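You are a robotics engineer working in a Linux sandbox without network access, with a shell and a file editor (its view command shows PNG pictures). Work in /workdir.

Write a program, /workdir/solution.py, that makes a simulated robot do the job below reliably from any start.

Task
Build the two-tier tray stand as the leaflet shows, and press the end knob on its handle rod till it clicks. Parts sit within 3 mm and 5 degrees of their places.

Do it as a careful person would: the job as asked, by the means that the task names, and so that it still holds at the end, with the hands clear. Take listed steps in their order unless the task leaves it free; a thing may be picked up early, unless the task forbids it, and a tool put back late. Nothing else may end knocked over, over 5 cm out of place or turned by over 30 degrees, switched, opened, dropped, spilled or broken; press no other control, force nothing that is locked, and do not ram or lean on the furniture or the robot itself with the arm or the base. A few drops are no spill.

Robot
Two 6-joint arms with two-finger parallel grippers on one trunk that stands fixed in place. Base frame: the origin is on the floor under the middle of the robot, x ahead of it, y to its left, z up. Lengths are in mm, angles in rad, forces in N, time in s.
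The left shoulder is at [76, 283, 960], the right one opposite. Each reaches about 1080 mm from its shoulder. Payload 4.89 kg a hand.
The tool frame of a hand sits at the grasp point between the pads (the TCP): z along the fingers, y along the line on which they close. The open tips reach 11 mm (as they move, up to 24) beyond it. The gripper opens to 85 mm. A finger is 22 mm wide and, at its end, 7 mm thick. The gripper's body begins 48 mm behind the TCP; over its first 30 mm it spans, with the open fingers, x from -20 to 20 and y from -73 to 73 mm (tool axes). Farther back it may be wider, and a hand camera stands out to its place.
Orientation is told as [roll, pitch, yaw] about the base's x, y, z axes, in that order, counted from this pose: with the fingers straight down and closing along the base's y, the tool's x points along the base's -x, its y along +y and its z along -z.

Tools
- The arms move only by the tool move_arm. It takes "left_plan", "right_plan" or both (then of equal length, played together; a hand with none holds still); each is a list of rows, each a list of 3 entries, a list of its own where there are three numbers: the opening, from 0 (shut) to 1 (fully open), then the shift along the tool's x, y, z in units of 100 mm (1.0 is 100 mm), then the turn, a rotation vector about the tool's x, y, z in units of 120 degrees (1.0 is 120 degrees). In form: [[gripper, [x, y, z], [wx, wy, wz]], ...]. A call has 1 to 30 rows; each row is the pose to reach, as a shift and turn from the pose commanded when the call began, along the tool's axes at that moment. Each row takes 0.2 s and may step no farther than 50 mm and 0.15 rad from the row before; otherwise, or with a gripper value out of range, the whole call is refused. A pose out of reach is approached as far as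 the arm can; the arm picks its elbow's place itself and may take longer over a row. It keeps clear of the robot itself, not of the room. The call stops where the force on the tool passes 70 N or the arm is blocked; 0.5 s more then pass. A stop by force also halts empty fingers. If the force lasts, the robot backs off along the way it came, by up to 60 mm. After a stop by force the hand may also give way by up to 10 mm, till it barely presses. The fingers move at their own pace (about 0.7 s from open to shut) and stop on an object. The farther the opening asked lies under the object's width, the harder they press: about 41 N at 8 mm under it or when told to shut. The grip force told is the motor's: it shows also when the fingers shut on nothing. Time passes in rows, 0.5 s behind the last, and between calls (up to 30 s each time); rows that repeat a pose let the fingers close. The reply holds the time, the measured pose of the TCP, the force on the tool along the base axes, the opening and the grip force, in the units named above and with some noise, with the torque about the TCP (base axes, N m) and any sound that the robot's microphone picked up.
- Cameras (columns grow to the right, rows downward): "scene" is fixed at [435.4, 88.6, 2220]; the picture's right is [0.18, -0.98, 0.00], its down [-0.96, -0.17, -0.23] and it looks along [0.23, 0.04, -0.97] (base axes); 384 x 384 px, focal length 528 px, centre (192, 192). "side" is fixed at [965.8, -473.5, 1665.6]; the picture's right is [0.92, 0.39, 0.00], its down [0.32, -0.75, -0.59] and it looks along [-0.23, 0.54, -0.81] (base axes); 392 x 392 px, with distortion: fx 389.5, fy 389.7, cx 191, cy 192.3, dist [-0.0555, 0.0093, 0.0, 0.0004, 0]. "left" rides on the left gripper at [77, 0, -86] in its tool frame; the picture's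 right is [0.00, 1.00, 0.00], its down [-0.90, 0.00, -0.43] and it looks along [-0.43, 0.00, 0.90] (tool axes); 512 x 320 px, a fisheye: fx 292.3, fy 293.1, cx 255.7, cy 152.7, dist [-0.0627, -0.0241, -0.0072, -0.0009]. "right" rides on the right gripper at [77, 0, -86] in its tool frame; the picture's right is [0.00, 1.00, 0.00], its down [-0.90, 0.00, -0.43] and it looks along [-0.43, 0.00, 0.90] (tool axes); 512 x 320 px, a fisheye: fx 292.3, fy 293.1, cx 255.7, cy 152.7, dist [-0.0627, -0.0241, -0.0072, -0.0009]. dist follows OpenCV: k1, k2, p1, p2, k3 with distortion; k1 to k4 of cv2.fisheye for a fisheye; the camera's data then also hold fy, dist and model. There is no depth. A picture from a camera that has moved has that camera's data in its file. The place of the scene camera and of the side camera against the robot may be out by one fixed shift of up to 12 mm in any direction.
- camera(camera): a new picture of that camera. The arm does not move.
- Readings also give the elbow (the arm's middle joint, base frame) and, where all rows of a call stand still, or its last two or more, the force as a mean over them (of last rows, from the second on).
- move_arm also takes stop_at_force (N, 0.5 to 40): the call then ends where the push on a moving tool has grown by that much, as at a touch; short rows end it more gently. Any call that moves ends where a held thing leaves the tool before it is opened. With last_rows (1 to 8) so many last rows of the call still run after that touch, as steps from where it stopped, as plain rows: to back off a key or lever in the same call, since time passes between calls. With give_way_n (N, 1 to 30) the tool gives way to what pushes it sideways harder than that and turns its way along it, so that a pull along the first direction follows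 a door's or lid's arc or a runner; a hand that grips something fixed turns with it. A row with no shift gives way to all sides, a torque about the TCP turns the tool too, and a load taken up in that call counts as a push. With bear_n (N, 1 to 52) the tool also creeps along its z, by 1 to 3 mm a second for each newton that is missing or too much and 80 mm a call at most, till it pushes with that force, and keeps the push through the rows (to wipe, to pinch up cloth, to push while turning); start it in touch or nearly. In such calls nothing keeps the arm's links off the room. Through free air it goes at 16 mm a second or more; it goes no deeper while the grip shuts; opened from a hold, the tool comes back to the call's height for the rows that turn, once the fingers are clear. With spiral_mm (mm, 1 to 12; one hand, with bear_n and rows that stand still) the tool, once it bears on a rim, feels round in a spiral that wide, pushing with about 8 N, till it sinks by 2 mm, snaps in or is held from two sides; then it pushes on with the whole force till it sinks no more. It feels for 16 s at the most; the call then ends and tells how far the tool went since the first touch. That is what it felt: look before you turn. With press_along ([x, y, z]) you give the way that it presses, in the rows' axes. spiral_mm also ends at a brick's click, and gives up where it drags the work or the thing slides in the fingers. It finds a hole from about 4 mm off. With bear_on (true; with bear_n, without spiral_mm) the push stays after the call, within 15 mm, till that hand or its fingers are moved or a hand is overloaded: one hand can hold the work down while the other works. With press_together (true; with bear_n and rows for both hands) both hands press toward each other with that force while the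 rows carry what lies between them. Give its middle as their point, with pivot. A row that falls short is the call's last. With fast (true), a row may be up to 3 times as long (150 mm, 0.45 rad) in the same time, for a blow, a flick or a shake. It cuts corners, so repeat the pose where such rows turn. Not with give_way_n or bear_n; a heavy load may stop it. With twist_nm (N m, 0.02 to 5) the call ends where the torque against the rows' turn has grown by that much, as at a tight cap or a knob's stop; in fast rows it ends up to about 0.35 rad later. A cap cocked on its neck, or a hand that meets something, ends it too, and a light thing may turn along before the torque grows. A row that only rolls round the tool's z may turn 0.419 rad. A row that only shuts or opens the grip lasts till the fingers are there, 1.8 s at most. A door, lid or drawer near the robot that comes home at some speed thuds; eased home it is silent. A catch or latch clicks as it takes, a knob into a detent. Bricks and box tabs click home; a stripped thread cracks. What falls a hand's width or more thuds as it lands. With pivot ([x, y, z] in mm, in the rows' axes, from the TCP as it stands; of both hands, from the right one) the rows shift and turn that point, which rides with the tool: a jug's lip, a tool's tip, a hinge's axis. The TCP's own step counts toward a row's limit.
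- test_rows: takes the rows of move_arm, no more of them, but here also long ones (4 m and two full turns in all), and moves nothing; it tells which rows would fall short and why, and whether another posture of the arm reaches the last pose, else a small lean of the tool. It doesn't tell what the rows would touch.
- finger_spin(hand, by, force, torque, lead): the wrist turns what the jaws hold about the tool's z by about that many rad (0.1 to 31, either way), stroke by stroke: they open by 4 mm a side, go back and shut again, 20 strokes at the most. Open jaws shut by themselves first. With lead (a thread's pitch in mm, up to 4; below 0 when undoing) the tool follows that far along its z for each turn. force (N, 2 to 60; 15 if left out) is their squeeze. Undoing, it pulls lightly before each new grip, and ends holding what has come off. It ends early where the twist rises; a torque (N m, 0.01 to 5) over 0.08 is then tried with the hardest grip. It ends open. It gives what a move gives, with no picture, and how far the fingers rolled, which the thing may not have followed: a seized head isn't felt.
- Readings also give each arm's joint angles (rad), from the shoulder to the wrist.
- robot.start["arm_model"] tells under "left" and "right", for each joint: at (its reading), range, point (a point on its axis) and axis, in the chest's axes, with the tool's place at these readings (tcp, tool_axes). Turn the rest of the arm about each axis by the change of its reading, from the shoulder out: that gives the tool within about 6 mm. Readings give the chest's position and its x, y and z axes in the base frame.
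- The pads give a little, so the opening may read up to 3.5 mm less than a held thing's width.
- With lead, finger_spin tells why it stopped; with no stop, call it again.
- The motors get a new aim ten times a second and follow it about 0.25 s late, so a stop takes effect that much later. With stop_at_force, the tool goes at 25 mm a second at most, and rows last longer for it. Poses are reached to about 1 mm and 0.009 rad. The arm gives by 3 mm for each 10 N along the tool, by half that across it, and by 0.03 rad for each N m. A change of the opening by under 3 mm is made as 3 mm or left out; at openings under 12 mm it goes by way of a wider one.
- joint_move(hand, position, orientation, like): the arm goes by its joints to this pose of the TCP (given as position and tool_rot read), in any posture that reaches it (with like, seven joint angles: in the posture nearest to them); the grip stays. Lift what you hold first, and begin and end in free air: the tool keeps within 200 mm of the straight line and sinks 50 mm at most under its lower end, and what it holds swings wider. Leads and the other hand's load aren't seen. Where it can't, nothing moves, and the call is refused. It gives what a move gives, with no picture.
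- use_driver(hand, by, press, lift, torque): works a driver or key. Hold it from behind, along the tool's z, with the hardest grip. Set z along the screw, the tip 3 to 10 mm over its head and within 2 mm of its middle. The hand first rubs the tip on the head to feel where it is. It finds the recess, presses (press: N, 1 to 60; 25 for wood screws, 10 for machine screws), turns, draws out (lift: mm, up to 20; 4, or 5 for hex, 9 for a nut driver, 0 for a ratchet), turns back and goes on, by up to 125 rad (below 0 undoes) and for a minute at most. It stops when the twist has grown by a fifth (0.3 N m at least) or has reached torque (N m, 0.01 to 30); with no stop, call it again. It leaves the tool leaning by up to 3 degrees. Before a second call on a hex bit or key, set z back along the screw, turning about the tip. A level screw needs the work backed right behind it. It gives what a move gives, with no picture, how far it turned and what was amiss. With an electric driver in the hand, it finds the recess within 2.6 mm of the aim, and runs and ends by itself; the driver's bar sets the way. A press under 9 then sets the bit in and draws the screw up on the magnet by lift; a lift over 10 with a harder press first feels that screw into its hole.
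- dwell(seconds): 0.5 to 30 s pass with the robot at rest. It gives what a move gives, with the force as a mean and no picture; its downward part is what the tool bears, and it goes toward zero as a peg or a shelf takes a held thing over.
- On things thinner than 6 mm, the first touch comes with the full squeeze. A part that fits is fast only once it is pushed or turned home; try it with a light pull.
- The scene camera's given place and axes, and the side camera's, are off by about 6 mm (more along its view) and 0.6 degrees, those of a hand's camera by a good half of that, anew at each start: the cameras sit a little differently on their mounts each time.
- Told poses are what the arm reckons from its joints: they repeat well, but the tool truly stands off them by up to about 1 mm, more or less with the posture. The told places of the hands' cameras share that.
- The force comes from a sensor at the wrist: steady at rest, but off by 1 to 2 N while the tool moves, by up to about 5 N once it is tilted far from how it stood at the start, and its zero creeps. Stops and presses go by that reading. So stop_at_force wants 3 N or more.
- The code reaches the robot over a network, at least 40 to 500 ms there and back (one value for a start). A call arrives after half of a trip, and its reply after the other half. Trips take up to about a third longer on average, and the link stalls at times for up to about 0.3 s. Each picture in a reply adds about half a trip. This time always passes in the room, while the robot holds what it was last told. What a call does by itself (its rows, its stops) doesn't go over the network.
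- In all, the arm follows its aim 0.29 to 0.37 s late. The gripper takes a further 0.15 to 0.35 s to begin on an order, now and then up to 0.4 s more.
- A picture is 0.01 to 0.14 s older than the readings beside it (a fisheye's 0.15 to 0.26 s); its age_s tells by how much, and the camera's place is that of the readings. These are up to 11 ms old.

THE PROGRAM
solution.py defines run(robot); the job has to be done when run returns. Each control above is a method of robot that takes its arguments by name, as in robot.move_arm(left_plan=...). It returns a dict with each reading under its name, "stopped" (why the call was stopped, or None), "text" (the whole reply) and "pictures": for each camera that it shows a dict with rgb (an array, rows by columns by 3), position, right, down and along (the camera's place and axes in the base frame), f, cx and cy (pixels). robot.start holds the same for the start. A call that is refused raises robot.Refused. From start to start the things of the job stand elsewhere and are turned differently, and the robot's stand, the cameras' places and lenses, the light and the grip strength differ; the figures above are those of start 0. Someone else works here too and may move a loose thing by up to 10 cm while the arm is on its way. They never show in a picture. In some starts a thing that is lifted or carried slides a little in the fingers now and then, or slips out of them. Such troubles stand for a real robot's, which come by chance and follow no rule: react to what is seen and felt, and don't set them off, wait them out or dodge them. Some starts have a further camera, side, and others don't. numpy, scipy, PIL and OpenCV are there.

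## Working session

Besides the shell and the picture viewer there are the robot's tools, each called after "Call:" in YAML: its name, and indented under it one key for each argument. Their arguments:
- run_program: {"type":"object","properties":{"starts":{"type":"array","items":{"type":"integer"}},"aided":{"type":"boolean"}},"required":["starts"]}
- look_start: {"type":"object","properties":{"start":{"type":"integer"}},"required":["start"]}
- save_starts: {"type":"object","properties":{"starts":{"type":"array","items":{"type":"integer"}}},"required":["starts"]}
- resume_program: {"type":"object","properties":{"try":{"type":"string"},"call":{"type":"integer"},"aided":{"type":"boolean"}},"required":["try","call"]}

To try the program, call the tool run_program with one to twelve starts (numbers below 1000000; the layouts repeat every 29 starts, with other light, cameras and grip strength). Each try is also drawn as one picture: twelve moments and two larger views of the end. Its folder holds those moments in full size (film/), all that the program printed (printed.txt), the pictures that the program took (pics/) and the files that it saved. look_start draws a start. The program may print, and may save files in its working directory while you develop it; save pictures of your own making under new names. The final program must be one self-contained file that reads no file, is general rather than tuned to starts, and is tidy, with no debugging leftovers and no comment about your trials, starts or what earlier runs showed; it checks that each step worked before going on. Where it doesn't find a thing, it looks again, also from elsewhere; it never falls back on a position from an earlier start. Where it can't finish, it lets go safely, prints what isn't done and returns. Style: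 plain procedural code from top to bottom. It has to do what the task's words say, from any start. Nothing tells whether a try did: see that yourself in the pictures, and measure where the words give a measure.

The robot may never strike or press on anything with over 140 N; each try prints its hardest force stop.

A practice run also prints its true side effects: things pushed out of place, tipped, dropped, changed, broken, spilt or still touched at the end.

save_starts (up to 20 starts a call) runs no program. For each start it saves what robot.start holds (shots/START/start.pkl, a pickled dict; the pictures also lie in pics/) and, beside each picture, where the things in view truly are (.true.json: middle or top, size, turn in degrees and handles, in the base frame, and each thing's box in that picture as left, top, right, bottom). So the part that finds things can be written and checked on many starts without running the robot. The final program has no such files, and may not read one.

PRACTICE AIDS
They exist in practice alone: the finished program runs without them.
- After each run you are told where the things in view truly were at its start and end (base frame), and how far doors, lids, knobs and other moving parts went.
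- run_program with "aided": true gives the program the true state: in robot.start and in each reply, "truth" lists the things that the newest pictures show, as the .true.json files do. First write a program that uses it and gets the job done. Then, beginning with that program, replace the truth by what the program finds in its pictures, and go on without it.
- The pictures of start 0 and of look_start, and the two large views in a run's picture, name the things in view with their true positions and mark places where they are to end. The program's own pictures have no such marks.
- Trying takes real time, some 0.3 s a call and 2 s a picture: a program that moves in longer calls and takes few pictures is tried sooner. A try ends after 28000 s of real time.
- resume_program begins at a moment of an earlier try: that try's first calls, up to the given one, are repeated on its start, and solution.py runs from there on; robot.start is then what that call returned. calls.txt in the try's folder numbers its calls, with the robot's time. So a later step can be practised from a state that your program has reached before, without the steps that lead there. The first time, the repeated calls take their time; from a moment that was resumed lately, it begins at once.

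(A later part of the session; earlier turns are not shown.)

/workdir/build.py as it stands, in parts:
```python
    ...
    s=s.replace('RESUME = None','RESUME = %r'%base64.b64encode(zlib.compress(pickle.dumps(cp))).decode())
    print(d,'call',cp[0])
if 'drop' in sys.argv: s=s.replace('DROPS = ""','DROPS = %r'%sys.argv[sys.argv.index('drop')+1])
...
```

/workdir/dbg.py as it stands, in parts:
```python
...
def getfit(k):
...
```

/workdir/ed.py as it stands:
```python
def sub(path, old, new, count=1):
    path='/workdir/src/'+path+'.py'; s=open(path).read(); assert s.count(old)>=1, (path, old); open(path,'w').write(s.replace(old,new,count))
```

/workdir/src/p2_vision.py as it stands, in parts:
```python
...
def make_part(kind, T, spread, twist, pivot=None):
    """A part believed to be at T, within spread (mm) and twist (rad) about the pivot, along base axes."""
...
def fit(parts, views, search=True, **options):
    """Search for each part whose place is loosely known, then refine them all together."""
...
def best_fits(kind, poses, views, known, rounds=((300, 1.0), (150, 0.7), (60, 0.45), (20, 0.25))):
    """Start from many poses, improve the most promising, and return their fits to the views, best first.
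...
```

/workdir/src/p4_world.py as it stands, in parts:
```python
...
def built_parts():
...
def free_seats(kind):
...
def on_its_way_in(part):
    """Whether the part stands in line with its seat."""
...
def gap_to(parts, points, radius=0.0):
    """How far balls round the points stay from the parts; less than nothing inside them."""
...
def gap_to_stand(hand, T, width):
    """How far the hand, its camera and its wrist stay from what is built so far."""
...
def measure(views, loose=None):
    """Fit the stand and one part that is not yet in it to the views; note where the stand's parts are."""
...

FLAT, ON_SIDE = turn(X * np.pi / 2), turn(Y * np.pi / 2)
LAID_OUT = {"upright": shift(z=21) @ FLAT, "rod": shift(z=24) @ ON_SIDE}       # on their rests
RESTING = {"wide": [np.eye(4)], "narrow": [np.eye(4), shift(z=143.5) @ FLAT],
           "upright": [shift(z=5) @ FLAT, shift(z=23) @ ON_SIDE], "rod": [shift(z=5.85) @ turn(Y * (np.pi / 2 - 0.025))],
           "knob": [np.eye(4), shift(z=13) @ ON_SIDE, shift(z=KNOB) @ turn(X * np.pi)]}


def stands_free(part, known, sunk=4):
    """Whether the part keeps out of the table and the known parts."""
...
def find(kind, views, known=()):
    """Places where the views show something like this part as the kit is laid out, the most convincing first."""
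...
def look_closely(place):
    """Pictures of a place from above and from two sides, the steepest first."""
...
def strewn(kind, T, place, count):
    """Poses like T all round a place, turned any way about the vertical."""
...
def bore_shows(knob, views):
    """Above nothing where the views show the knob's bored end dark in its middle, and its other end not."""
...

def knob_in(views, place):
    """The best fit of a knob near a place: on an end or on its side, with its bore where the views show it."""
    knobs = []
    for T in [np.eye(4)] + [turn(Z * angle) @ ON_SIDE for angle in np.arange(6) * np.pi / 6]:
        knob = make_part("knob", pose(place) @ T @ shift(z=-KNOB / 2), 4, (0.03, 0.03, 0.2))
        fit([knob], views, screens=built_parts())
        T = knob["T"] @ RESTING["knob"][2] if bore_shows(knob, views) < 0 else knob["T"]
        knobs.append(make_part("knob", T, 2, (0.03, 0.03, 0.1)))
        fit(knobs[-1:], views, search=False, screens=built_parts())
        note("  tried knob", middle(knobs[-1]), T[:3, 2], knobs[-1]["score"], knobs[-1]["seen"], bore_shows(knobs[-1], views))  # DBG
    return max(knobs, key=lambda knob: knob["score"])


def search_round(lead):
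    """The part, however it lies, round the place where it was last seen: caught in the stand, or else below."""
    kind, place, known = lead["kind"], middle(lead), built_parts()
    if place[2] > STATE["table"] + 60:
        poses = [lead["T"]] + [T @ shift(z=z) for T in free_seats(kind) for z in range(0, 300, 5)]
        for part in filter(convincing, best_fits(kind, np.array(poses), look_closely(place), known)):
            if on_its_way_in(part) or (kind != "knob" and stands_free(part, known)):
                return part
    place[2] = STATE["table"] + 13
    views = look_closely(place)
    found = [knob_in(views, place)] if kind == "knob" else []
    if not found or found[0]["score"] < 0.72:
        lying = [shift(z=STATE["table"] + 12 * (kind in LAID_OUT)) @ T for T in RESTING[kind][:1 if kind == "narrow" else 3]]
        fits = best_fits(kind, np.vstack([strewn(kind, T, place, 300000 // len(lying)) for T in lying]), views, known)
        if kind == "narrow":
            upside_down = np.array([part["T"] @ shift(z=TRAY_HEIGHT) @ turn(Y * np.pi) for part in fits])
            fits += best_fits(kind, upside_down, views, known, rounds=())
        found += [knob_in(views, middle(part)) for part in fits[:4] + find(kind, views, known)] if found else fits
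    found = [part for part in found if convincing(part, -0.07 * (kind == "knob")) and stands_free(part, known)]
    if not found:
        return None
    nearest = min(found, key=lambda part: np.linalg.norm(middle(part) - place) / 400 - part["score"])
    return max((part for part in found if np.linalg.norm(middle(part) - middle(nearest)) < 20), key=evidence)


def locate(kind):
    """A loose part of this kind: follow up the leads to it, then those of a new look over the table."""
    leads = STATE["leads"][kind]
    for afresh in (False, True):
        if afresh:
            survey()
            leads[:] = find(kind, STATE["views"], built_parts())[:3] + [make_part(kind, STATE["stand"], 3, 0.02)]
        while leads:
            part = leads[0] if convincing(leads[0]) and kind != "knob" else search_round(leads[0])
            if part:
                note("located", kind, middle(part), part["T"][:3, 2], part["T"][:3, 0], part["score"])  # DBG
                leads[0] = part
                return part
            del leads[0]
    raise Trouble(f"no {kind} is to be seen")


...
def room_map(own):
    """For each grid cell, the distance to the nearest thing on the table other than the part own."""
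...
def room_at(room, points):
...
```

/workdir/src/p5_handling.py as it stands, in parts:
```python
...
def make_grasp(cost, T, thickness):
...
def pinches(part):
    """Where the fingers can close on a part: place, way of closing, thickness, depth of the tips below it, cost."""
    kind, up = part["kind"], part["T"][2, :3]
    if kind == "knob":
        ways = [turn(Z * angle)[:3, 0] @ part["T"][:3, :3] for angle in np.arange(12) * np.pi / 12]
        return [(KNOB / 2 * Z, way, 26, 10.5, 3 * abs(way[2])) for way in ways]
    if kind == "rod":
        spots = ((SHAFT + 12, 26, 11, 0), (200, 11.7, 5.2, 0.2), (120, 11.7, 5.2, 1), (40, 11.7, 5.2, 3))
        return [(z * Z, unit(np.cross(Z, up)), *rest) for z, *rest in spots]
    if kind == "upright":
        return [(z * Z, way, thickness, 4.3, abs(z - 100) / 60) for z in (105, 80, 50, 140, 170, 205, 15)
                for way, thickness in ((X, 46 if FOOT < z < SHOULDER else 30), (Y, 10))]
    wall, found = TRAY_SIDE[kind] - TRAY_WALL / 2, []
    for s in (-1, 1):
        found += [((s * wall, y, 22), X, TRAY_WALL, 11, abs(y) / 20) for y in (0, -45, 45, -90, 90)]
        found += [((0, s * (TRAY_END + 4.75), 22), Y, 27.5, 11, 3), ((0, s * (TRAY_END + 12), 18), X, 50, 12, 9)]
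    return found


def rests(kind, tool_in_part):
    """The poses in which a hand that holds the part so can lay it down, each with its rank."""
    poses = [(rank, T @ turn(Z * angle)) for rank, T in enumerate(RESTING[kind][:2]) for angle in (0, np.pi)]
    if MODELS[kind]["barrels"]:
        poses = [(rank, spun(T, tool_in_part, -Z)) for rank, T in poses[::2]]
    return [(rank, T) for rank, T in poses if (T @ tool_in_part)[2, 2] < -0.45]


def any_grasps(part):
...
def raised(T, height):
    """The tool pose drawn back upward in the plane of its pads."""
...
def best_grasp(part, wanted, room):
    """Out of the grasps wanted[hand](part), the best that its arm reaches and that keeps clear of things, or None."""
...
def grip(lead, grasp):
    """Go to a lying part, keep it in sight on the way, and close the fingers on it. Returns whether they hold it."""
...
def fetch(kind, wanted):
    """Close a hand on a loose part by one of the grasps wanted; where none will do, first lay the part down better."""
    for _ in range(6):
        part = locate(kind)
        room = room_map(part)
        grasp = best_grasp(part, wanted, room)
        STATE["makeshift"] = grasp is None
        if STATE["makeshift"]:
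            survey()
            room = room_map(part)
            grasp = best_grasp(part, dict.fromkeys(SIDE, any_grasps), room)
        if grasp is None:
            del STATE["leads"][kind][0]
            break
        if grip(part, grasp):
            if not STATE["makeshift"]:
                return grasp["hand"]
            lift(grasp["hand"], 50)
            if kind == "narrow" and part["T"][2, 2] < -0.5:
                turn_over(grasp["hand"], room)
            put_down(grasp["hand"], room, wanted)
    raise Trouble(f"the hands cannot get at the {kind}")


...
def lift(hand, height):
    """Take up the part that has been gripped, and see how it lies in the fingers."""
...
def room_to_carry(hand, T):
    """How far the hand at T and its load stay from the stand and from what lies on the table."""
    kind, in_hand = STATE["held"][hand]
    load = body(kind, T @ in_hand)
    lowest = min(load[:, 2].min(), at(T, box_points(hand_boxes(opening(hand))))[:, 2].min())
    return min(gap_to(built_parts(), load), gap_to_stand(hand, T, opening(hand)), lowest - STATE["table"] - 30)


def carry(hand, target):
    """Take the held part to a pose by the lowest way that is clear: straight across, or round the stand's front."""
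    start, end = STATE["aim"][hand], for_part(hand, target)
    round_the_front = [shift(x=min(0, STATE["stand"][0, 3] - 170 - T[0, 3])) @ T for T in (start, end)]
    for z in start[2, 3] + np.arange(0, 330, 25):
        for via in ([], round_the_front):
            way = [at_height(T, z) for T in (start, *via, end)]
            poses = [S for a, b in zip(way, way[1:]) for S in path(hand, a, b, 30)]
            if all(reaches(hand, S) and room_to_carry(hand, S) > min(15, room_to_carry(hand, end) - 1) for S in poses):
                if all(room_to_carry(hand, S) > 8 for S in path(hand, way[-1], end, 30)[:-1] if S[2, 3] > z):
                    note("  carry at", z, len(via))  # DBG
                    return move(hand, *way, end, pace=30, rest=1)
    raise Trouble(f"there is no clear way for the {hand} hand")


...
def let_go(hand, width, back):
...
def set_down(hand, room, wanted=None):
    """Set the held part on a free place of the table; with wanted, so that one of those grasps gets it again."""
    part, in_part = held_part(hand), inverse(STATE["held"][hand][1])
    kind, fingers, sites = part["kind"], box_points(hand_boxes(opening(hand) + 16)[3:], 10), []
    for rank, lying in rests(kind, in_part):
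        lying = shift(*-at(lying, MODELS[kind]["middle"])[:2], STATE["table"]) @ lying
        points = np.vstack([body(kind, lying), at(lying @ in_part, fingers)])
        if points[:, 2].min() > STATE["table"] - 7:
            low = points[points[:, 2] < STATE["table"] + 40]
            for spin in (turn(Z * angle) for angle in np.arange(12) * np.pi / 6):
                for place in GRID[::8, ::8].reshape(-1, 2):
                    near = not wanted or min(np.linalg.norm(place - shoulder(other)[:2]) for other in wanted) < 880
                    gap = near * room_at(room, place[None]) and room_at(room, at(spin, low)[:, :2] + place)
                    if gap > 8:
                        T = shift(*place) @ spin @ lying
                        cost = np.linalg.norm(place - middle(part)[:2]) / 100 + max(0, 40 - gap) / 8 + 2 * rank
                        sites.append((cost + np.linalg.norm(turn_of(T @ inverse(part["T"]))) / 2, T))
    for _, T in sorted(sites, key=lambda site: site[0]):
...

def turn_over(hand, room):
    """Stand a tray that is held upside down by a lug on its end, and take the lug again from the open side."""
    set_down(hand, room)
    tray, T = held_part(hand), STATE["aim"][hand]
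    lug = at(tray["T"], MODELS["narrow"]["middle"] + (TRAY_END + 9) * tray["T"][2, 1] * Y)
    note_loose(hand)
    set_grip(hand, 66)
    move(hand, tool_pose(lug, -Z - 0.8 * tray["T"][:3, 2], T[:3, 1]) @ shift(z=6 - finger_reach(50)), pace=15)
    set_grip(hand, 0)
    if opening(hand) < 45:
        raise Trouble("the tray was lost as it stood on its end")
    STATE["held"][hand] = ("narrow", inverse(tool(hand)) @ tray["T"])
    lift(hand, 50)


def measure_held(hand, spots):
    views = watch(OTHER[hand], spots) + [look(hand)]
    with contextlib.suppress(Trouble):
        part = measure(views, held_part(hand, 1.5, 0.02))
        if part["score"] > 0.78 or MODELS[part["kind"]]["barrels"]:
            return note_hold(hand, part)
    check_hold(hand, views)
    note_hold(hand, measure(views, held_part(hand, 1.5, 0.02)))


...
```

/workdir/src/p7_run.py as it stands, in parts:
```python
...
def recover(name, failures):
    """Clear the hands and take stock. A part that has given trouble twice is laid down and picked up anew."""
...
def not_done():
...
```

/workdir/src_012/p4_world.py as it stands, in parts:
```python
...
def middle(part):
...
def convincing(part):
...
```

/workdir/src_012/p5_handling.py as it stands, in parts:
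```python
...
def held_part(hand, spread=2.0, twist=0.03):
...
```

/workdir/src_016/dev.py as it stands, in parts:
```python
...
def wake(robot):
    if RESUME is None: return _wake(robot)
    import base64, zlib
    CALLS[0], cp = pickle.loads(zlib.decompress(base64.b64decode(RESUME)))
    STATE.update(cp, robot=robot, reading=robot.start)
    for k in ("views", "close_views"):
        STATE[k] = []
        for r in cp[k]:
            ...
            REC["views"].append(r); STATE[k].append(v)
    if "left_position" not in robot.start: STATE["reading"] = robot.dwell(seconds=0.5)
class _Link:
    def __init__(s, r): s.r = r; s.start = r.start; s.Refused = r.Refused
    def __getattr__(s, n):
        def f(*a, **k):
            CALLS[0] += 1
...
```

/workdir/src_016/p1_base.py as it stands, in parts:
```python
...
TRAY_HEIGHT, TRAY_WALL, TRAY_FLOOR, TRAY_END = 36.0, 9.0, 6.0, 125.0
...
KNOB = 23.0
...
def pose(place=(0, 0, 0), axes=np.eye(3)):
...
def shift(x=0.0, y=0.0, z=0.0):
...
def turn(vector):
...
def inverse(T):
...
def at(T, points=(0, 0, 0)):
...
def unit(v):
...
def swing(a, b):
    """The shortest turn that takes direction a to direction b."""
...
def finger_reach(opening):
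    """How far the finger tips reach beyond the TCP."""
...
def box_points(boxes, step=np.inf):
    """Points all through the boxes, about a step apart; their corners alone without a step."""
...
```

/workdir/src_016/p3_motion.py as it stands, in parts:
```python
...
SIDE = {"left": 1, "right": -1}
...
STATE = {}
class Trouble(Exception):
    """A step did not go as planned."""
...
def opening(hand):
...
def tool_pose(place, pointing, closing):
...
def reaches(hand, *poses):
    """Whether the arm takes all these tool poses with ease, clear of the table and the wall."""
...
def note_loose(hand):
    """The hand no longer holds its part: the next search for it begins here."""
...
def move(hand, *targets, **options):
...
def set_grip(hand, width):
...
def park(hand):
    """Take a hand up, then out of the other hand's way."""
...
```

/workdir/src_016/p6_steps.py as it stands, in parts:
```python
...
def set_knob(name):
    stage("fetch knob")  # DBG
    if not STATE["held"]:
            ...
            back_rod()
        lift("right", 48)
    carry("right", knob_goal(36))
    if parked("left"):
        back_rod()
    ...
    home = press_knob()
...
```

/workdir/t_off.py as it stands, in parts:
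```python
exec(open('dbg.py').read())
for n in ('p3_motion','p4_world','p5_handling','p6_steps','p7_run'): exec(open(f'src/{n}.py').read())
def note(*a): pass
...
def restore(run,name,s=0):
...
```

View /workdir/v/a.png

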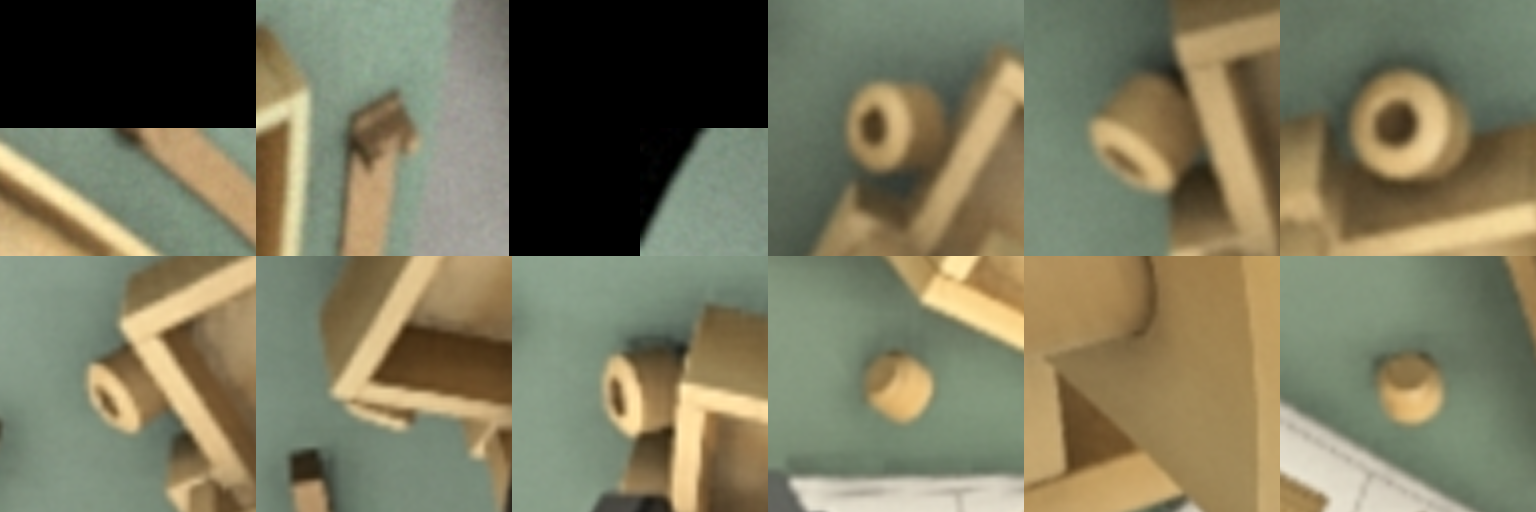

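```bash
cd /workdir && cat > e1.py <<'E'
from ed import sub
sub('p4_world','''RESTING = {"wide": [np.eye(4)], "narrow": [np.eye(4), shift(z=143.5) @ FLAT],
           "upright": [shift(z=5) @ FLAT, shift(z=23) @ ON_SIDE], "rod": [shift(z=5.85) @ turn(Y * (np.pi / 2 - 0.025))],
           "knob": [np.eye(4), shift(z=13) @ ON_SIDE, shift(z=KNOB) @ turn(X * np.pi)]}
''','''RESTING = {"wide": [np.eye(4)], "narrow": [np.eye(4), shift(z=60) @ ON_SIDE, shift(z=TRAY_HEIGHT) @ UPSIDE_DOWN],
           "upright": [shift(z=5) @ FLAT, shift(z=23) @ ON_SIDE], "rod": [shift(z=5.85) @ turn(Y * (np.pi / 2 - 0.025))],
           "knob": [np.eye(4), shift(z=13) @ ON_SIDE, shift(z=KNOB) @ UPSIDE_DOWN]}
''')
sub('p4_world','FLAT, ON_SIDE = turn(X * np.pi / 2), turn(Y * np.pi / 2)','FLAT, ON_SIDE, UPSIDE_DOWN = turn(X * np.pi / 2), turn(Y * np.pi / 2), turn(Y * np.pi)')
s=open('src/p4_world.py').read()
a=s.index('def knob_in'); b=s.index('def locate')
s=s[:a]+'''def knob_in(views, place):
    """The best fit of a knob near a place: on an end, on its side or leaning, with its bore where the views show it."""
    knobs, axes = [], [Z] + [turn(Z * angle)[:3, 0] for angle in np.arange(6) * np.pi / 6]
    if gap_to(built_parts(), place[None]) < 22:
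        axes += [turn(Z * angle)[:3, 0] + 0.8 * Z for angle in np.arange(8) * np.pi / 4]
    for axis in axes:
        twist = (0.15, 0.15, 0.2) if 0 < axis[2] < 1 else (0.03, 0.03, 0.2)
        knob = make_part("knob", pose(place) @ swing(Z, axis) @ shift(z=-KNOB / 2), 4, twist)
        fit([knob], views, screens=built_parts())
        T = knob["T"] @ RESTING["knob"][2] if bore_shows(knob, views) < 0 else knob["T"]
        knobs.append(make_part("knob", T, 2, np.minimum(twist, 0.1)))
        fit(knobs[-1:], views, search=False, screens=built_parts())
        note("  tried knob", middle(knobs[-1]), T[:3, 2], knobs[-1]["score"], knobs[-1]["seen"], bore_shows(knobs[-1], views))  # DBG
    return max(knobs, key=lambda knob: knob["score"])


def lying_near(kind, place, views):
    """The part that the views show lying nearest to a place, however it lies, or None."""
    known = built_parts()
    found = [knob_in(views, place)] if kind == "knob" else []
    if not found or found[0]["score"] < 0.72:
        for T in RESTING[kind]:
            poses = strewn(kind, shift(z=STATE["table"] + 12 * (kind in LAID_OUT)) @ T, place, 300000 // len(RESTING[kind]))
            fits = best_fits(kind, poses, views, known)
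            found += [knob_in(views, middle(part)) for part in fits[:2]] if kind == "knob" else fits
            if max(part["score"] for part in found) > 0.9:
                break
    if kind == "knob" and max(part["score"] for part in found) < 0.72:
        found += [knob_in(views, middle(part)) for part in find(kind, views, known)]
    found = [part for part in found if convincing(part, -0.07 * (kind == "knob")) and stands_free(part, known)]
    if not found:
        return None
    nearest = min(found, key=lambda part: np.linalg.norm(middle(part) - place) / 400 - part["score"])
    return max((part for part in found if np.linalg.norm(middle(part) - middle(nearest)) < 20), key=evidence)


def search_round(lead):
    """The part round the place where it was last seen, caught in the stand or else below, or None."""
    kind, place = lead["kind"], middle(lead)
    if place[2] > STATE["table"] + 70:
        poses = [lead["T"]] + [T @ shift(z=z) for T in free_seats(kind) for z in range(0, 300, 5)]
        for part in filter(convincing, best_fits(kind, np.array(poses), look_closely(place), built_parts())):
            if on_its_way_in(part) or (kind != "knob" and stands_free(part, built_parts())):
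                return part
    place[2] = STATE["table"] + 13
    part = lying_near(kind, place, look_closely(place))
    if part and kind == "knob" and np.linalg.norm(middle(part) - place) > 50:
        part = knob_in(look_closely(middle(part)), middle(part))
        return part if convincing(part, -0.07) else None
    return part


'''+s[b:]
open('src/p4_world.py','w').write(s)
sub('p5_handling','''def rests(kind, tool_in_part):
    """The poses in which a hand that holds the part so can lay it down, each with its rank."""
    poses = [(rank, T @ turn(Z * angle)) for rank, T in enumerate(RESTING[kind][:2]) for angle in (0, np.pi)]
''','''def rests(kind, tool_in_part):
    """The poses in which a hand that holds the part so can set it down, each with its rank.

    The narrow tray goes flat, or on a lower edge so that it sinks flat, or on an end to be turned over.
    """
    poses = [np.eye(4), turn(Y * 0.6) @ shift(x=-60), shift(z=143.5) @ FLAT] if kind == "narrow" else RESTING[kind][:2]
    poses = [(rank, T @ turn(Z * angle)) for rank, T in enumerate(poses) for angle in (0, np.pi)]
''')
sub('p5_handling','''        found += [((s * wall, y, 22), X, TRAY_WALL, 11, abs(y) / 20) for y in (0, -45, 45, -90, 90)]
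''','''        found += [((s * wall, y, 22), X, TRAY_WALL, 11, abs(y) / 20) for y in (0, -45, 45, -90, 90)]
        found += [((s * wall, y, 18), Z, TRAY_HEIGHT, 13, abs(y) / 20) for y in (0, -45, 45, -90, 90)]
''')
sub('p5_handling','''            low = points[points[:, 2] < STATE["table"] + 40]
            for spin''','''            low = points[points[:, 2] < STATE["table"] + 80]
            for spin''')
sub('p5_handling','''            if kind == "narrow" and part["T"][2, 2] < -0.5:
''','''            if kind == "narrow" and grasp["thickness"] == 50:
''')
sub('p5_handling','''    return min(gap_to(built_parts(), load), gap_to_stand(hand, T, opening(hand)), lowest - STATE["table"] - 30)
''','''    clutter = STATE["table"] + (15 if "rod" in STATE["built"] else 30)
    return min(gap_to(built_parts(), load), gap_to_stand(hand, T, opening(hand)), lowest - clutter)
''')
sub('p5_handling','''    for z in start[2, 3] + np.arange(0, 330, 25):
''','''    for z in start[2, 3] + np.r_[0:40:8, 40:330:25]:
''')
sub('p6_steps','''        lift("right", 48)
''','''        lift("right", 32)
''')
E
python3 e1.py && cat > t1.py <<'E'
exec(open('/workdir/t_off.py').read())
import re
def note(*a):
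    if 'tried' not in a[0]: print(*[np.round(x,2) if isinstance(x,np.ndarray) else x for x in a])
for run,st,s,kind,f,c in (('017_start19','trouble narrow 1',19,'narrow',87,(824,305,753)),('016_start19','trouble narrow 1',19,'narrow',None,(824,305,753)),('017_start5','trouble knob 1',5,'knob',852,(785,-21,753)),('017_start5','trouble knob 1',5,'knob',991,(785,-21,753))):
    R=restore(run,st,s)
    if f is None: f=int([x for x in open(f'runs/{run}/log.txt') if ' located narrow' in x][1].split()[0].split('/f')[1])
    b,a,vs,o=getfit(f)
    t=time.time(); p=lying_near(kind,np.array(c,float),vs); print(run,time.time()-t,p and (middle(p),p['T'][:3,2],p['T'][:3,0],p['score'],p['seen']))
    if p:
        t=time.time(); room=room_map(p); g=best_grasp(p,dict.fromkeys(SIDE,any_grasps),room); print(time.time()-t)
E
python3 t1.py
```

```text
wall 805.0
017_start19 18.370639085769653 (array([903.311, 289.569, 801.224]), array([-0.204,  0.908,  0.365]), array([-0.078,  0.357, -0.931]), np.float64(0.8620823526282135), np.float64(1162.7249609528199))
  grasp 4.2 ['left', array([774.867, 269.242, 816.948]), array([ 0.066, -0.288, -0.955]), array([-0.208,  0.932, -0.296]), 43.5]
2.3983020782470703
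wall 805.0
016_start19 16.87375259399414 (array([907.708, 316.985, 757.333]), array([ 0.003,  0.001, -1.   ]), array([0.703, 0.711, 0.003]), np.float64(0.8748370770382482), np.float64(851.9343675268523))
  grasp 19.4 ['left', array([804.856, 418.545, 768.199]), array([ 0.404, -0.395, -0.825]), array([ 0.586, -0.581,  0.565]), 66]
9.195379495620728
wall 802.0
017_start5 2.6381261348724365 (array([784.282, -20.356, 754.222]), array([-0.146, -0.747,  0.649]), array([ 0.988, -0.139,  0.062]), np.float64(0.8433764735629892), np.float64(50.10968129130891))
  grasp 50.0 None
7.5903098583221436
wall 802.0
017_start5 3.1598105430603027 (array([790.149, -17.408, 754.966]), array([-0.206,  0.694, -0.69 ]), array([-0.976, -0.195,  0.095]), np.float64(0.8239937536418842), np.float64(85.08317601599043))
  grasp 50.0 None
7.318657636642456
```

```bash
cd /workdir && cat > e1.py <<'E'
from ed import sub
sub('p5_handling','((0, s * (TRAY_END + 12), 18), X, 50, 12, 9)]','((0, s * (TRAY_END + 13.5), 18), X, 50, 12, 9)]')
sub('p5_handling','''            cost += max(0, 30 - gap) / 10 + 100 * (gap < 3 or (part["kind"] != "knob" and gap_to([part], points) < 0))
''','''            cost += max(0, 30 - gap) / 10 + 100 * (gap < 3)
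            own = min(gap_to([part], points + at(raised(T, height)) - at(T)) for height in (0, 30, 60))
            cost += 100 * (own < 0 and part["kind"] != "knob")
''')
sub('p5_handling','''def fetch(kind, wanted):''','''def make_way(knob, room):
    """Slide the stand to the left by its lug, as far as it takes to get at a knob that it shuts in."""
    stand = STATE["stand"]
    T = stand @ tool_pose((0, 144, 25), (0, -0.57, -0.82), X)
    for distance in (60, 120, 180, 240):
        STATE["stand"] = further = stand @ shift(y=distance)
        lane = at(stand, box_points([((-85, 165, 0), (85, 145 + distance, 0))], 10))
        helps = (room_at(room, lane) > 3 and gap_to(built_parts(), middle(knob)[None]) > 30
                 and reaches("left", T, further @ inverse(stand) @ T) and best_grasp(knob, dict.fromkeys(SIDE, any_grasps), room))
        STATE["stand"] = stand
        if helps:
            break
    else:
        return False
    note("make way", distance)  # DBG
    STATE["grip"]["left"] = 64
    travel("left", T @ shift(z=-90), STATE["table"] + 300)
    move("left", T, pace=5, stop_at_force=8)
    set_grip("left", 0)
    move("left", further @ inverse(stand) @ T, pace=6, rest=1)
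    STATE["stand"] = further
    let_go("left", 64, 90)
    park("left")
    measure(look_closely(at(further, 150 * Z)))
    return True


def fetch(kind, wanted):''')
sub('p5_handling','''        if grasp is None:
            del STATE["leads"][kind][0]
            break
        if grip(part, grasp):
''','''        if grasp is None:
            if not (kind == "knob" and make_way(part, room)):
                del STATE["leads"][kind][0]
                break
        elif grip(part, grasp):
''')
E
python3 e1.py && cat > t1.py <<'E'
exec(open('/workdir/t_off.py').read())
def note(*a):
    if 'tried' not in a[0]: print(*[np.round(x,2) if isinstance(x,np.ndarray) else x for x in a])
def travel(hand,T,h): 
    print([round(gap_to_stand('left',T@shift(z=z),64),1) for z in (0,30,50,60,70,80,90)], T[:3,0], at(T@shift(z=90)@STATE['camera']['left'])); raise Trouble()
for run,st,s,c,z in (('016_start24','trouble knob 1',24,[970.23, 74.26, 751.74],[-0.12, -0.99, -0.0]),('017_start5','trouble knob 1',5,[790.149, -17.408, 754.966],[-0.206,  0.694, -0.69 ])):
    R=restore(run,st,s)
    p=make_part('knob',pose(c)@swing(Z,unit(z))@shift(z=-11.5),1,1); room=room_map(p)
    t=time.time()
    try: print(make_way(p,room))
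    except Trouble: pass
    print(time.time()-t)
E
python3 t1.py
```

```text
wall 751.0
  grasp 50.0 None
  grasp 11.635843564595213 ['right', array([962.238,  60.417, 764.425]), array([ 0.392,  0.678, -0.622]), array([0.311, 0.538, 0.783]), 33]
make way 120
[np.float64(41.7), np.float64(25.3), np.float64(15.2), np.float64(9.1), np.float64(7.0), np.float64(5.9), np.float64(0.1)] [ 0.074  0.819 -0.569] [845.255 334.097 790.07 ]
3.342980146408081
wall 802.0
  grasp 8.942206838464417 ['right', array([791.361, -21.932, 770.106]), array([-0.076,  0.285, -0.955]), array([ 0.247, -0.923, -0.296]), 42]
make way 60
[np.float64(41.9), np.float64(25.4), np.float64(15.3), np.float64(9.1), np.float64(7.0), np.float64(5.9), np.float64(0.1)] [ 0.     0.822 -0.57 ] [838.169 374.855 790.228]
5.418440341949463
```

```bash
cd /workdir && python3 - <<'E'
from ed import sub
sub('p5_handling','tool_pose((0, 144, 25), (0, -0.57, -0.82), X)','tool_pose((0, 146, 26), (0, -0.57, -0.82), X)')
sub('dev','''STATE["reading"] = robot.dwell(seconds=0.5)
''','''STATE["reading"] = robot.dwell(seconds=0.5)
    STATE.setdefault("makeshift", False)
    if RECOVER: recover(not_done()[0], 1)
RECOVER = False
''')
s=open('build.py').read()
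s=s.replace("    print(d,'call',cp[0])","    if sys.argv[3].startswith('trouble'): s=s.replace('RECOVER = False','RECOVER = True')\n    print(d,'call',cp[0])")
open('build.py','w').write(s)
E
python3 build.py resume 016_start19 "trouble narrow 0"; sed -n 148,160p runs/016_start19/calls.txt | cut -c1-150
```

```text
/workdir/runs/016_start19 call 148
148 318.1 s move_arm
149 319.8 s move_arm
150 320.9 s move_arm
151 322.7 s move_arm
152 325.6 s move_arm
153 329.2 s move_arm
154 329.6 s camera
155 332.7 s move_arm
156 333.1 s camera
157 336.2 s move_arm
158 336.5 s camera
159 340.2 s move_arm
160 347.0 s move_arm
```

Call:
resume_program:
  try: "016_start19"
  call: 148
  aided: true

```text
start 19: the program ran to its end; ended at 1044 s after 305 calls; force stops 0; side effects: none; picture: runs/018_start19/film.png
truly, at the start (base frame, mm): wide pine tray middle [825.0, 166.0, 758.0], turned 79.0 degrees; narrow pine tray middle [793.0, 500.0, 758.0], turned 163.0 degrees; pine upright middle [842.0, -102.0, 761.0], turned -179.0 degrees; pine upright middle [843.0, -192.0, 761.0], turned -179.0 degrees; handle rod middle [660.0, 171.0, 764.0], turned -174.0 degrees; end knob middle [667.0, -34.0, 751.0], turned 24.0 degrees; rod rest middle [658.0, 178.0, 752.0], turned -84.0 degrees; batten rest middle [849.0, -147.0, 748.0], turned -89.0 degrees
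truly, at the end (base frame, mm): wide pine tray middle [851.0, 92.0, 758.0], turned 104.0 degrees; narrow pine tray middle [851.0, 92.0, 883.0], turned -76.0 degrees; pine upright middle [883.0, -35.0, 855.0], turned -76.0 degrees; pine upright middle [819.0, 219.0, 855.0], turned -76.0 degrees; handle rod middle [850.0, 96.0, 945.0], turned 14.0 degrees; end knob middle [887.0, -53.0, 945.0], turned -166.0 degrees; rod rest middle [659.0, 178.0, 752.0], turned -84.0 degrees
narrow: the left hand stopped on its way: fell short
narrow: the parts are not where they should be
```

```bash
cd /workdir && grep -vE "tried|candidate|parts wide" runs/018_start19/log.txt | cut -c1-200 | head -70
```

```text
159/f1   measured [833.54, 95.33, 739.29] 2.39 ((0.87 1395.67))
159/f3   measured [833.6, 95.59, 739.5] 2.46 ((0.81 719.96) (0.12 1070.96))
159/f4   measured [833.91, 95.81, 740.11] 2.51 ((0.80 778.84) (0.25 1086.82))
159/f4 === stage fetch narrow t 340.60
171/f27 located narrow [907.84, 316.97, 757.32] [0.0, 0.0, -1.0] [-0.7, -0.71, -0.0] 0.88
171/f27   grasp 50.00 None
185/f27   grasp 19.40 (left [803.95, 419.61, 768.11] [0.4, -0.4, -0.83] [-0.59, 0.58, -0.56] 66)
187/f28   again narrow [907.92, 316.38, 756.98] 0.89 300.02
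189/f29   again narrow [908.55, 316.19, 757.04] 0.91 232.40
189/f30   again narrow [908.25, 316.27, 757.04] 0.91 532.07
193/f30 gripped narrow 49.90 [-1.8, 1.0, 2.2] [-1.07, 1.49, -0.12]
195/f31   hold unclear 0.38 121.09
195/f40   in hand left narrow change [-12.02, 0.07, -41.61] [0.0, 0.18, -0.0] 0.91 82.80
195/f40 put down narrow [906.0, 332.0, 884.06] [0.5, 0.87, 0.0]
195/f40   carry at 1057.90 0
198/f41   hold unclear 0.08 20.28
198/f50   in hand left narrow change [18.02, 2.89, 37.12] [-0.01, 0.3, 0.0] 0.84 244.52
200/f50   ! move_arm stopped in row 13 (left hand): the force on the tool changed by as much as was asked; the commanded pose now lies on the row's line, as far along as the tool got (stopped in row 1
200/f50   push left 26 went [-0.1, -0.1, -19.9] [-2.1, -0.3, 1.8] stopped in row 13 (left hand): the force on the tool changed by as much as was asked; the commanded pose now lies on the row's line, a
203/f50   ! move_arm None (left hand out of reach, approached as far as the arm can: row 10 (row 10: joint 3 at its end (1 is at the shoulder); short by 3.0 mm and 0.105 rad))
203/f50 TROUBLE narrow the left hand stopped on its way: fell short 
203/f50 === stage trouble narrow 0 t 464.10
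206/f50   ! move_arm None (left hand out of reach, approached as far as the arm can: row 1 (row 1: joint 3 at its end (1 is at the shoulder); short by 7.0 mm and 0.0 rad))
215/f52   measured [831.54, 91.7, 739.05] 3.28 ((0.80 1413.76))
215/f54   measured [831.69, 92.17, 739.61] 3.36 ((0.72 743.00) (0.10 1065.29))
215/f55   measured [831.9, 91.86, 739.75] 3.20 ((0.72 789.86) (0.21 1084.31))
215/f55 === stage fetch narrow t 488.70
234/f89 located narrow [877.25, 377.16, 774.57] [0.05, 0.12, 0.99] [-0.91, 0.41, -0.0] 0.98
234/f89   grasp 8.11 (left [827.36, 401.65, 791.31] [-0.05, -0.12, -0.99] [-0.4, -0.91, 0.13] 25.00)
237/f90   again narrow [876.76, 377.76, 775.16] 0.98 326.44
239/f91   again narrow [876.95, 377.66, 775.07] 0.98 223.78
239/f92   again narrow [876.84, 377.79, 775.25] 0.99 549.06
243/f92 gripped narrow 9.20 [-0.7, 0.2, 1.0] [-0.02, -0.81, 0.11]
245/f93   in hand left narrow change [0.0, -0.09, 0.93] [0.0042, 0.0004, 0.0016] 0.93 129.20
245/f93   carry at 1037.11 0
246/f93 === stage insert narrow t 581.10
247/f94   in hand left narrow change [-0.0, -0.06, -0.17] [0.0037, -0.0007, -0.0034] 0.92 126.90
253/f95   measured [830.42, 94.45, 739.6] 6.44 ((0.37 731.11) (0.85 596.68))
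253/f96   measured [840.02, 101.16, 738.94] 15.76 ((0.47 742.06) (0.80 594.76))
253/f97   in hand left narrow change [0.42, -1.65, -1.77] [-0.0075, 0.0032, 0.0001] 0.87 599.35
253/f98   measured [827.7, 89.14, 739.59] 5.40 ((0.36 724.58) (0.79 613.19))
253/f99   measured [838.97, 102.47, 738.61] 13.05 ((0.49 741.07) (0.81 595.45))
253/f99 TROUBLE narrow the parts are not where they should be 
253/f99 === stage trouble narrow 1 t 591.70
257/f99   carry at 1013.69 0
265/f101   measured [850.82, 93.01, 741.27] 25.13 ((0.89 1488.85))
272/f102 put down narrow [762.0, 452.0, 758.56] [0.0, 0.0, 1.0]
272/f102   carry at 849.76 0
274/f103   in hand left narrow change [0.01, 1.08, 1.28] [0.0013, -0.003, 0.0003] 0.95 130.20
276/f103   push left 26 went [0.3, 0.0, -26.1] [-0.4, -0.7, -1.4] None
280/f103 === stage fetch narrow t 661.00
286/f104 located narrow [762.24, 452.71, 757.03] [0.0, -0.0, 1.0] [1.0, 0.0, -0.0] 0.96
286/f104   grasp 7.07 (left [706.75, 452.49, 774.07] [-0.0, 0.0, -1.0] [-0.0, 1.0, 0.0] 25.00)
288/f105   again narrow [762.28, 451.46, 756.71] 0.97 315.55
290/f106   again narrow [762.43, 451.46, 756.53] 0.97 227.79
290/f107   again narrow [762.35, 451.24, 756.66] 0.98 541.43
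294/f107 gripped narrow 8.80 [0.4, -0.2, 1.0] [-0.04, 0.42, 0.88]
296/f108   in hand left narrow change [0.0, 0.15, -0.18] [0.0011, -0.0011, -0.002] 0.94 133.50
296/f108   carry at 1018.07 0
297/f108 === stage insert narrow t 702.50
298/f109   in hand left narrow change [-0.0, -0.07, -0.81] [0.0091, 0.0056, -0.007] 0.85 136.80
304/f110   measured [850.49, 92.22, 740.19] 25.31 ((0.89 716.29) (0.92 598.17))
304/f111   in hand left narrow change [0.44, 0.86, -1.25] [-0.0045, -0.0084, 0.0052] 0.94 597.32
304/f111   line up [-2.04, 0.07, -8.0] [0.008, 0.0069, 0.0042]
306/f111   settled [-0.54, -0.3, -0.08] [0.0022, 0.0013, -0.0048]
311/f112   measured [850.35, 92.2, 740.24] 25.19 ((0.89 704.58) (0.90 629.20))
311/f113   in hand left narrow change [0.2, -0.15, 0.0] [-0.0046, -0.0004, 0.0013] 0.93 626.51
311/f113   line up [-0.45, -0.29, -0.26] [0.0015, 0.0059, -0.0046]
313/f113   settled [-0.15, -0.5, 0.2] [0.0012, 0.0027, -0.0046]
314/f113   push left 16 went [0.5, -0.3, -15.9] [-0.2, 0.5, -1.3] None
```

View /workdir/runs/018_start19/film.png

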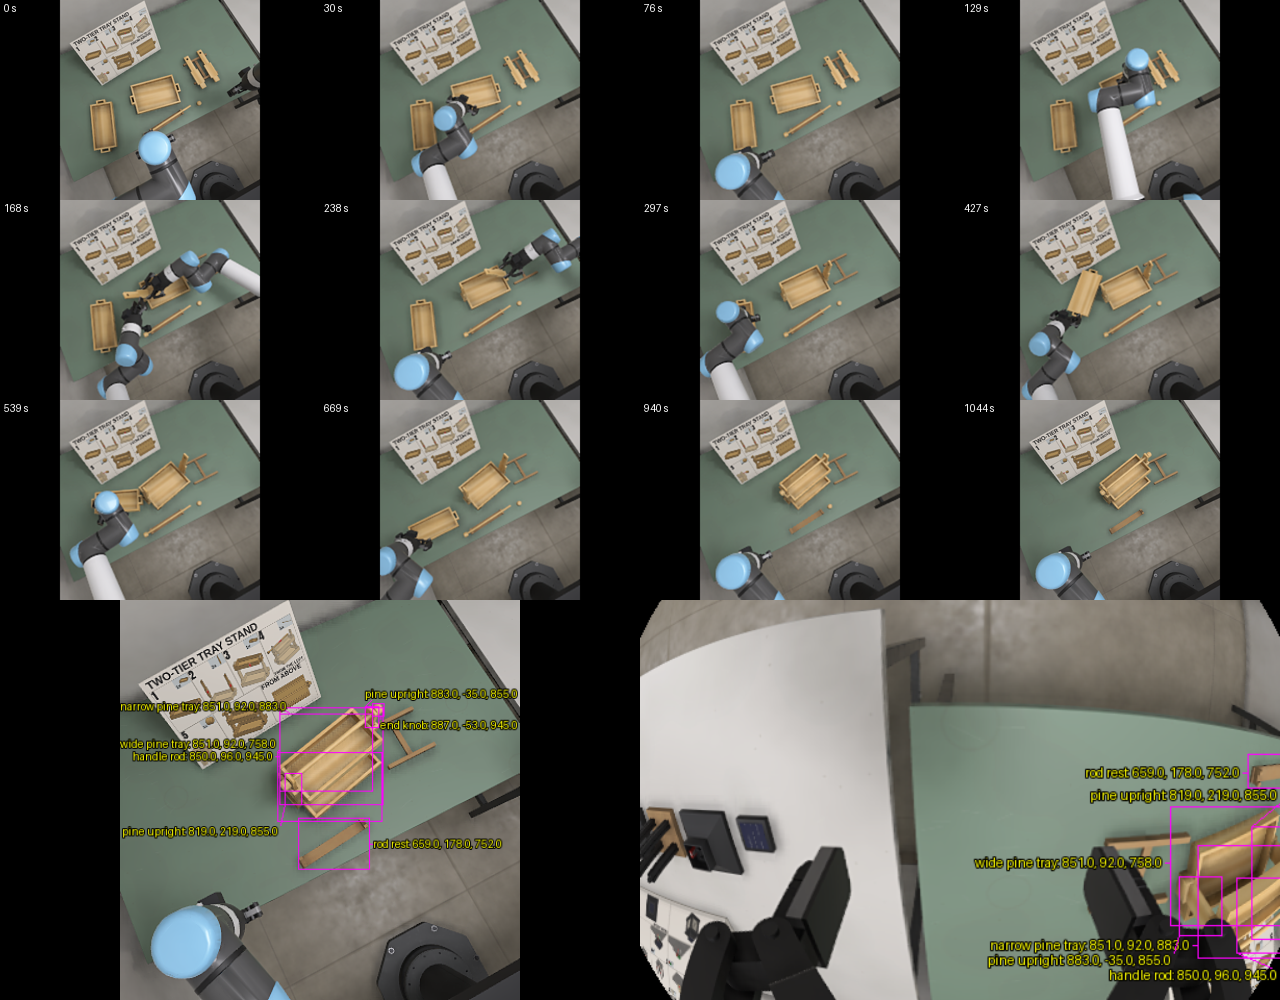

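```bash
cd /workdir && python3 - <<'E'
from ed import sub
s=open('src/p5_handling.py').read()
a=s.index('def turn_over'); b=s.index('def measure_held')
s=s[:a]+'''def turn_over(hand, room):
    """Stand a tray that is held upside down by a lug on its end, and take the lug again from the open side."""
    in_part = inverse(STATE["held"][hand][1])
    end = np.sign(in_part[1, 3])
    regrip = tool_pose((0, end * (TRAY_END + 13), 18), (0, -end, -0.8), in_part[:3, 1]) @ shift(z=7 - finger_reach(50))
    set_down(hand, room, {hand: lambda tray: [make_grasp(0, tray["T"] @ regrip, 50)]})
    T = held_part(hand)["T"] @ regrip
    note_loose(hand)
    set_grip(hand, 66)
    move(hand, T, pace=15)
    set_grip(hand, 0)
    if opening(hand) < 45:
        raise Trouble("the tray was lost as it stood on its end")
    STATE["held"][hand] = ("narrow", inverse(regrip))
    lift(hand, 50)


'''+s[b:]
open('src/p5_handling.py','w').write(s)
E
python3 build.py resume 016_start19 "trouble narrow 0"
```

```text
/workdir/runs/016_start19 call 148
```

Call:
resume_program:
  try: "016_start19"
  call: 148
  aided: true

```text
start 19: the program ran to its end; ended at 1021 s after 299 calls; force stops 0; side effects: none; picture: runs/019_start19/film.png
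truly, at the start (base frame, mm): wide pine tray middle [825.0, 166.0, 758.0], turned 79.0 degrees; narrow pine tray middle [793.0, 500.0, 758.0], turned 163.0 degrees; pine upright middle [842.0, -102.0, 761.0], turned -179.0 degrees; pine upright middle [843.0, -192.0, 761.0], turned -179.0 degrees; handle rod middle [660.0, 171.0, 764.0], turned -174.0 degrees; end knob middle [667.0, -34.0, 751.0], turned 24.0 degrees; rod rest middle [658.0, 178.0, 752.0], turned -84.0 degrees; batten rest middle [849.0, -147.0, 748.0], turned -89.0 degrees
truly, at the end (base frame, mm): wide pine tray middle [824.0, 87.0, 758.0], turned 95.0 degrees; narrow pine tray middle [823.0, 87.0, 883.0], turned -85.0 degrees; pine upright middle [835.0, -43.0, 855.0], turned -85.0 degrees; pine upright middle [812.0, 217.0, 855.0], turned -85.0 degrees; handle rod middle [824.0, 91.0, 945.0], turned 5.0 degrees; end knob middle [837.0, -62.0, 945.0], turned -175.0 degrees; rod rest middle [658.0, 178.0, 752.0], turned -84.0 degrees
narrow: there is no clear way for the left hand
narrow: the left hand stopped on its way: fell short
```

```bash
cd /workdir && grep -vE "tried|candidate|parts wide|grasp 50" runs/019_start19/log.txt | cut -c1-200 | head -50
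```

```text
159/f1   measured [833.48, 95.26, 739.36] 2.41 ((0.87 1395.93))
159/f3   measured [833.54, 95.62, 739.58] 2.49 ((0.81 720.41) (0.12 1072.95))
159/f4   measured [833.76, 95.55, 740.48] 2.38 ((0.82 800.89) (0.27 1044.87))
159/f4 === stage fetch narrow t 340.60
171/f23 located narrow [907.8, 317.07, 757.2] [0.0, 0.0, -1.0] [0.7, 0.71, 0.0] 0.88
185/f23   grasp 19.40 (left [803.89, 419.7, 768.0] [0.4, -0.4, -0.83] [0.59, -0.58, 0.56] 66)
188/f24   again narrow [907.75, 317.29, 756.96] 0.84 204.72
190/f25   again narrow [907.62, 317.06, 756.83] 0.92 160.36
190/f26   again narrow [907.67, 317.17, 756.88] 0.89 365.07
194/f26 gripped narrow 49.90 [-1.0, 0.8, -0.7] [0.78, -0.87, -0.23]
196/f27   hold unclear 0.29 157.09
196/f36   in hand left narrow change [3.36, -1.24, 1.36] [-0.0, -0.17, -0.0] 0.89 174.79
196/f36   grasp 0.00 (left [834.0, 340.36, 1032.5] [0.0, -0.62, -0.78] [-0.0, -0.78, 0.62] 66)
196/f36 put down narrow [834.0, 332.0, 884.06] [0.0, 1.0, 0.0]
196/f36 TROUBLE narrow there is no clear way for the left hand 
196/f36 === stage trouble narrow 0 t 443.20
196/f36   carry at 882.77 0
204/f38   measured [825.05, 87.29, 741.5] 8.60 ((0.90 1381.00))
211/f39 put down narrow [810.0, 356.0, 884.06] [0.0, 1.0, 0.0]
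211/f39   carry at 1179.92 2
214/f40   hold unclear 0.07 176.37
214/f49   in hand left narrow change [8.48, 0.91, 4.84] [0.0, -0.45, 0.0] 0.95 214.25
216/f49   push left 26 went [0.0, -0.3, -25.5] [-0.6, 0.5, -0.6] None
220/f49 === stage fetch narrow t 511.10
226/f51 located narrow [811.25, 355.17, 882.52] [0.0, 1.0, -0.0] [1.0, -0.0, 0.0] 0.89
240/f51   grasp 2.40 (left [755.75, 369.53, 897.48] [-0.0, -0.56, -0.83] [-0.0, -0.83, 0.56] 25.00)
242/f52   again narrow [806.72, 356.13, 885.41] 0.16 117.38
242/f52 MOVED?
251/f60 TROUBLE narrow the left hand stopped on its way: fell short 
251/f60 === stage trouble narrow 1 t 582.60
262/f62   measured [822.94, 88.65, 739.47] 8.56 ((0.84 1389.62))
262/f64   measured [822.51, 88.95, 739.84] 8.62 ((0.75 733.10) (0.11 1040.76))
262/f65   measured [823.17, 89.23, 740.32] 8.60 ((0.77 777.71) (0.25 1002.40))
262/f65 === stage fetch narrow t 605.40
274/f77 located narrow [698.63, 213.34, 790.57] [-0.08, -0.01, 1.0] [-0.87, 0.48, -0.07] 0.94
274/f77   grasp 6.30 (left [648.81, 240.05, 803.72] [0.08, 0.01, -1.0] [-0.48, -0.87, -0.05] 25.00)
277/f78   again narrow [698.0, 213.49, 791.01] 0.93 313.27
279/f79   again narrow [697.86, 213.56, 791.05] 0.81 223.77
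279/f80   again narrow [697.88, 213.51, 791.04] 0.89 537.01
283/f80 gripped narrow 8.80 [0.3, 0.2, 1.1] [0.03, -0.04, -1.27]
285/f81   in hand left narrow change [0.0, 0.56, 0.1] [-0.0028, 0.0009, -0.0013] 0.82 135.50
285/f81   carry at 1024.23 0
286/f81 === stage insert narrow t 669.10
287/f82   in hand left narrow change [0.0, 0.04, 0.55] [0.0036, 0.0006, 0.0019] 0.95 134.50
293/f83   measured [824.0, 87.19, 740.05] 8.84 ((0.88 729.17) (0.91 596.19))
293/f84   in hand left narrow change [-0.3, -1.09, -1.38] [-0.0005, 0.0043, -0.0026] 0.91 596.92
293/f84   line up [-0.25, -1.15, -8.19] [0.0112, 0.0008, 0.0031]
297/f84   settled [-0.03, 0.43, 0.01] [0.0022, 0.0001, 0.0031]
302/f85   measured [824.25, 87.3, 739.78] 8.77 ((0.88 703.01) (0.89 624.19))
302/f86   in hand left narrow change [-0.25, 0.03, 0.31] [0.0018, 0.002, 0.0002] 0.91 623.39
```

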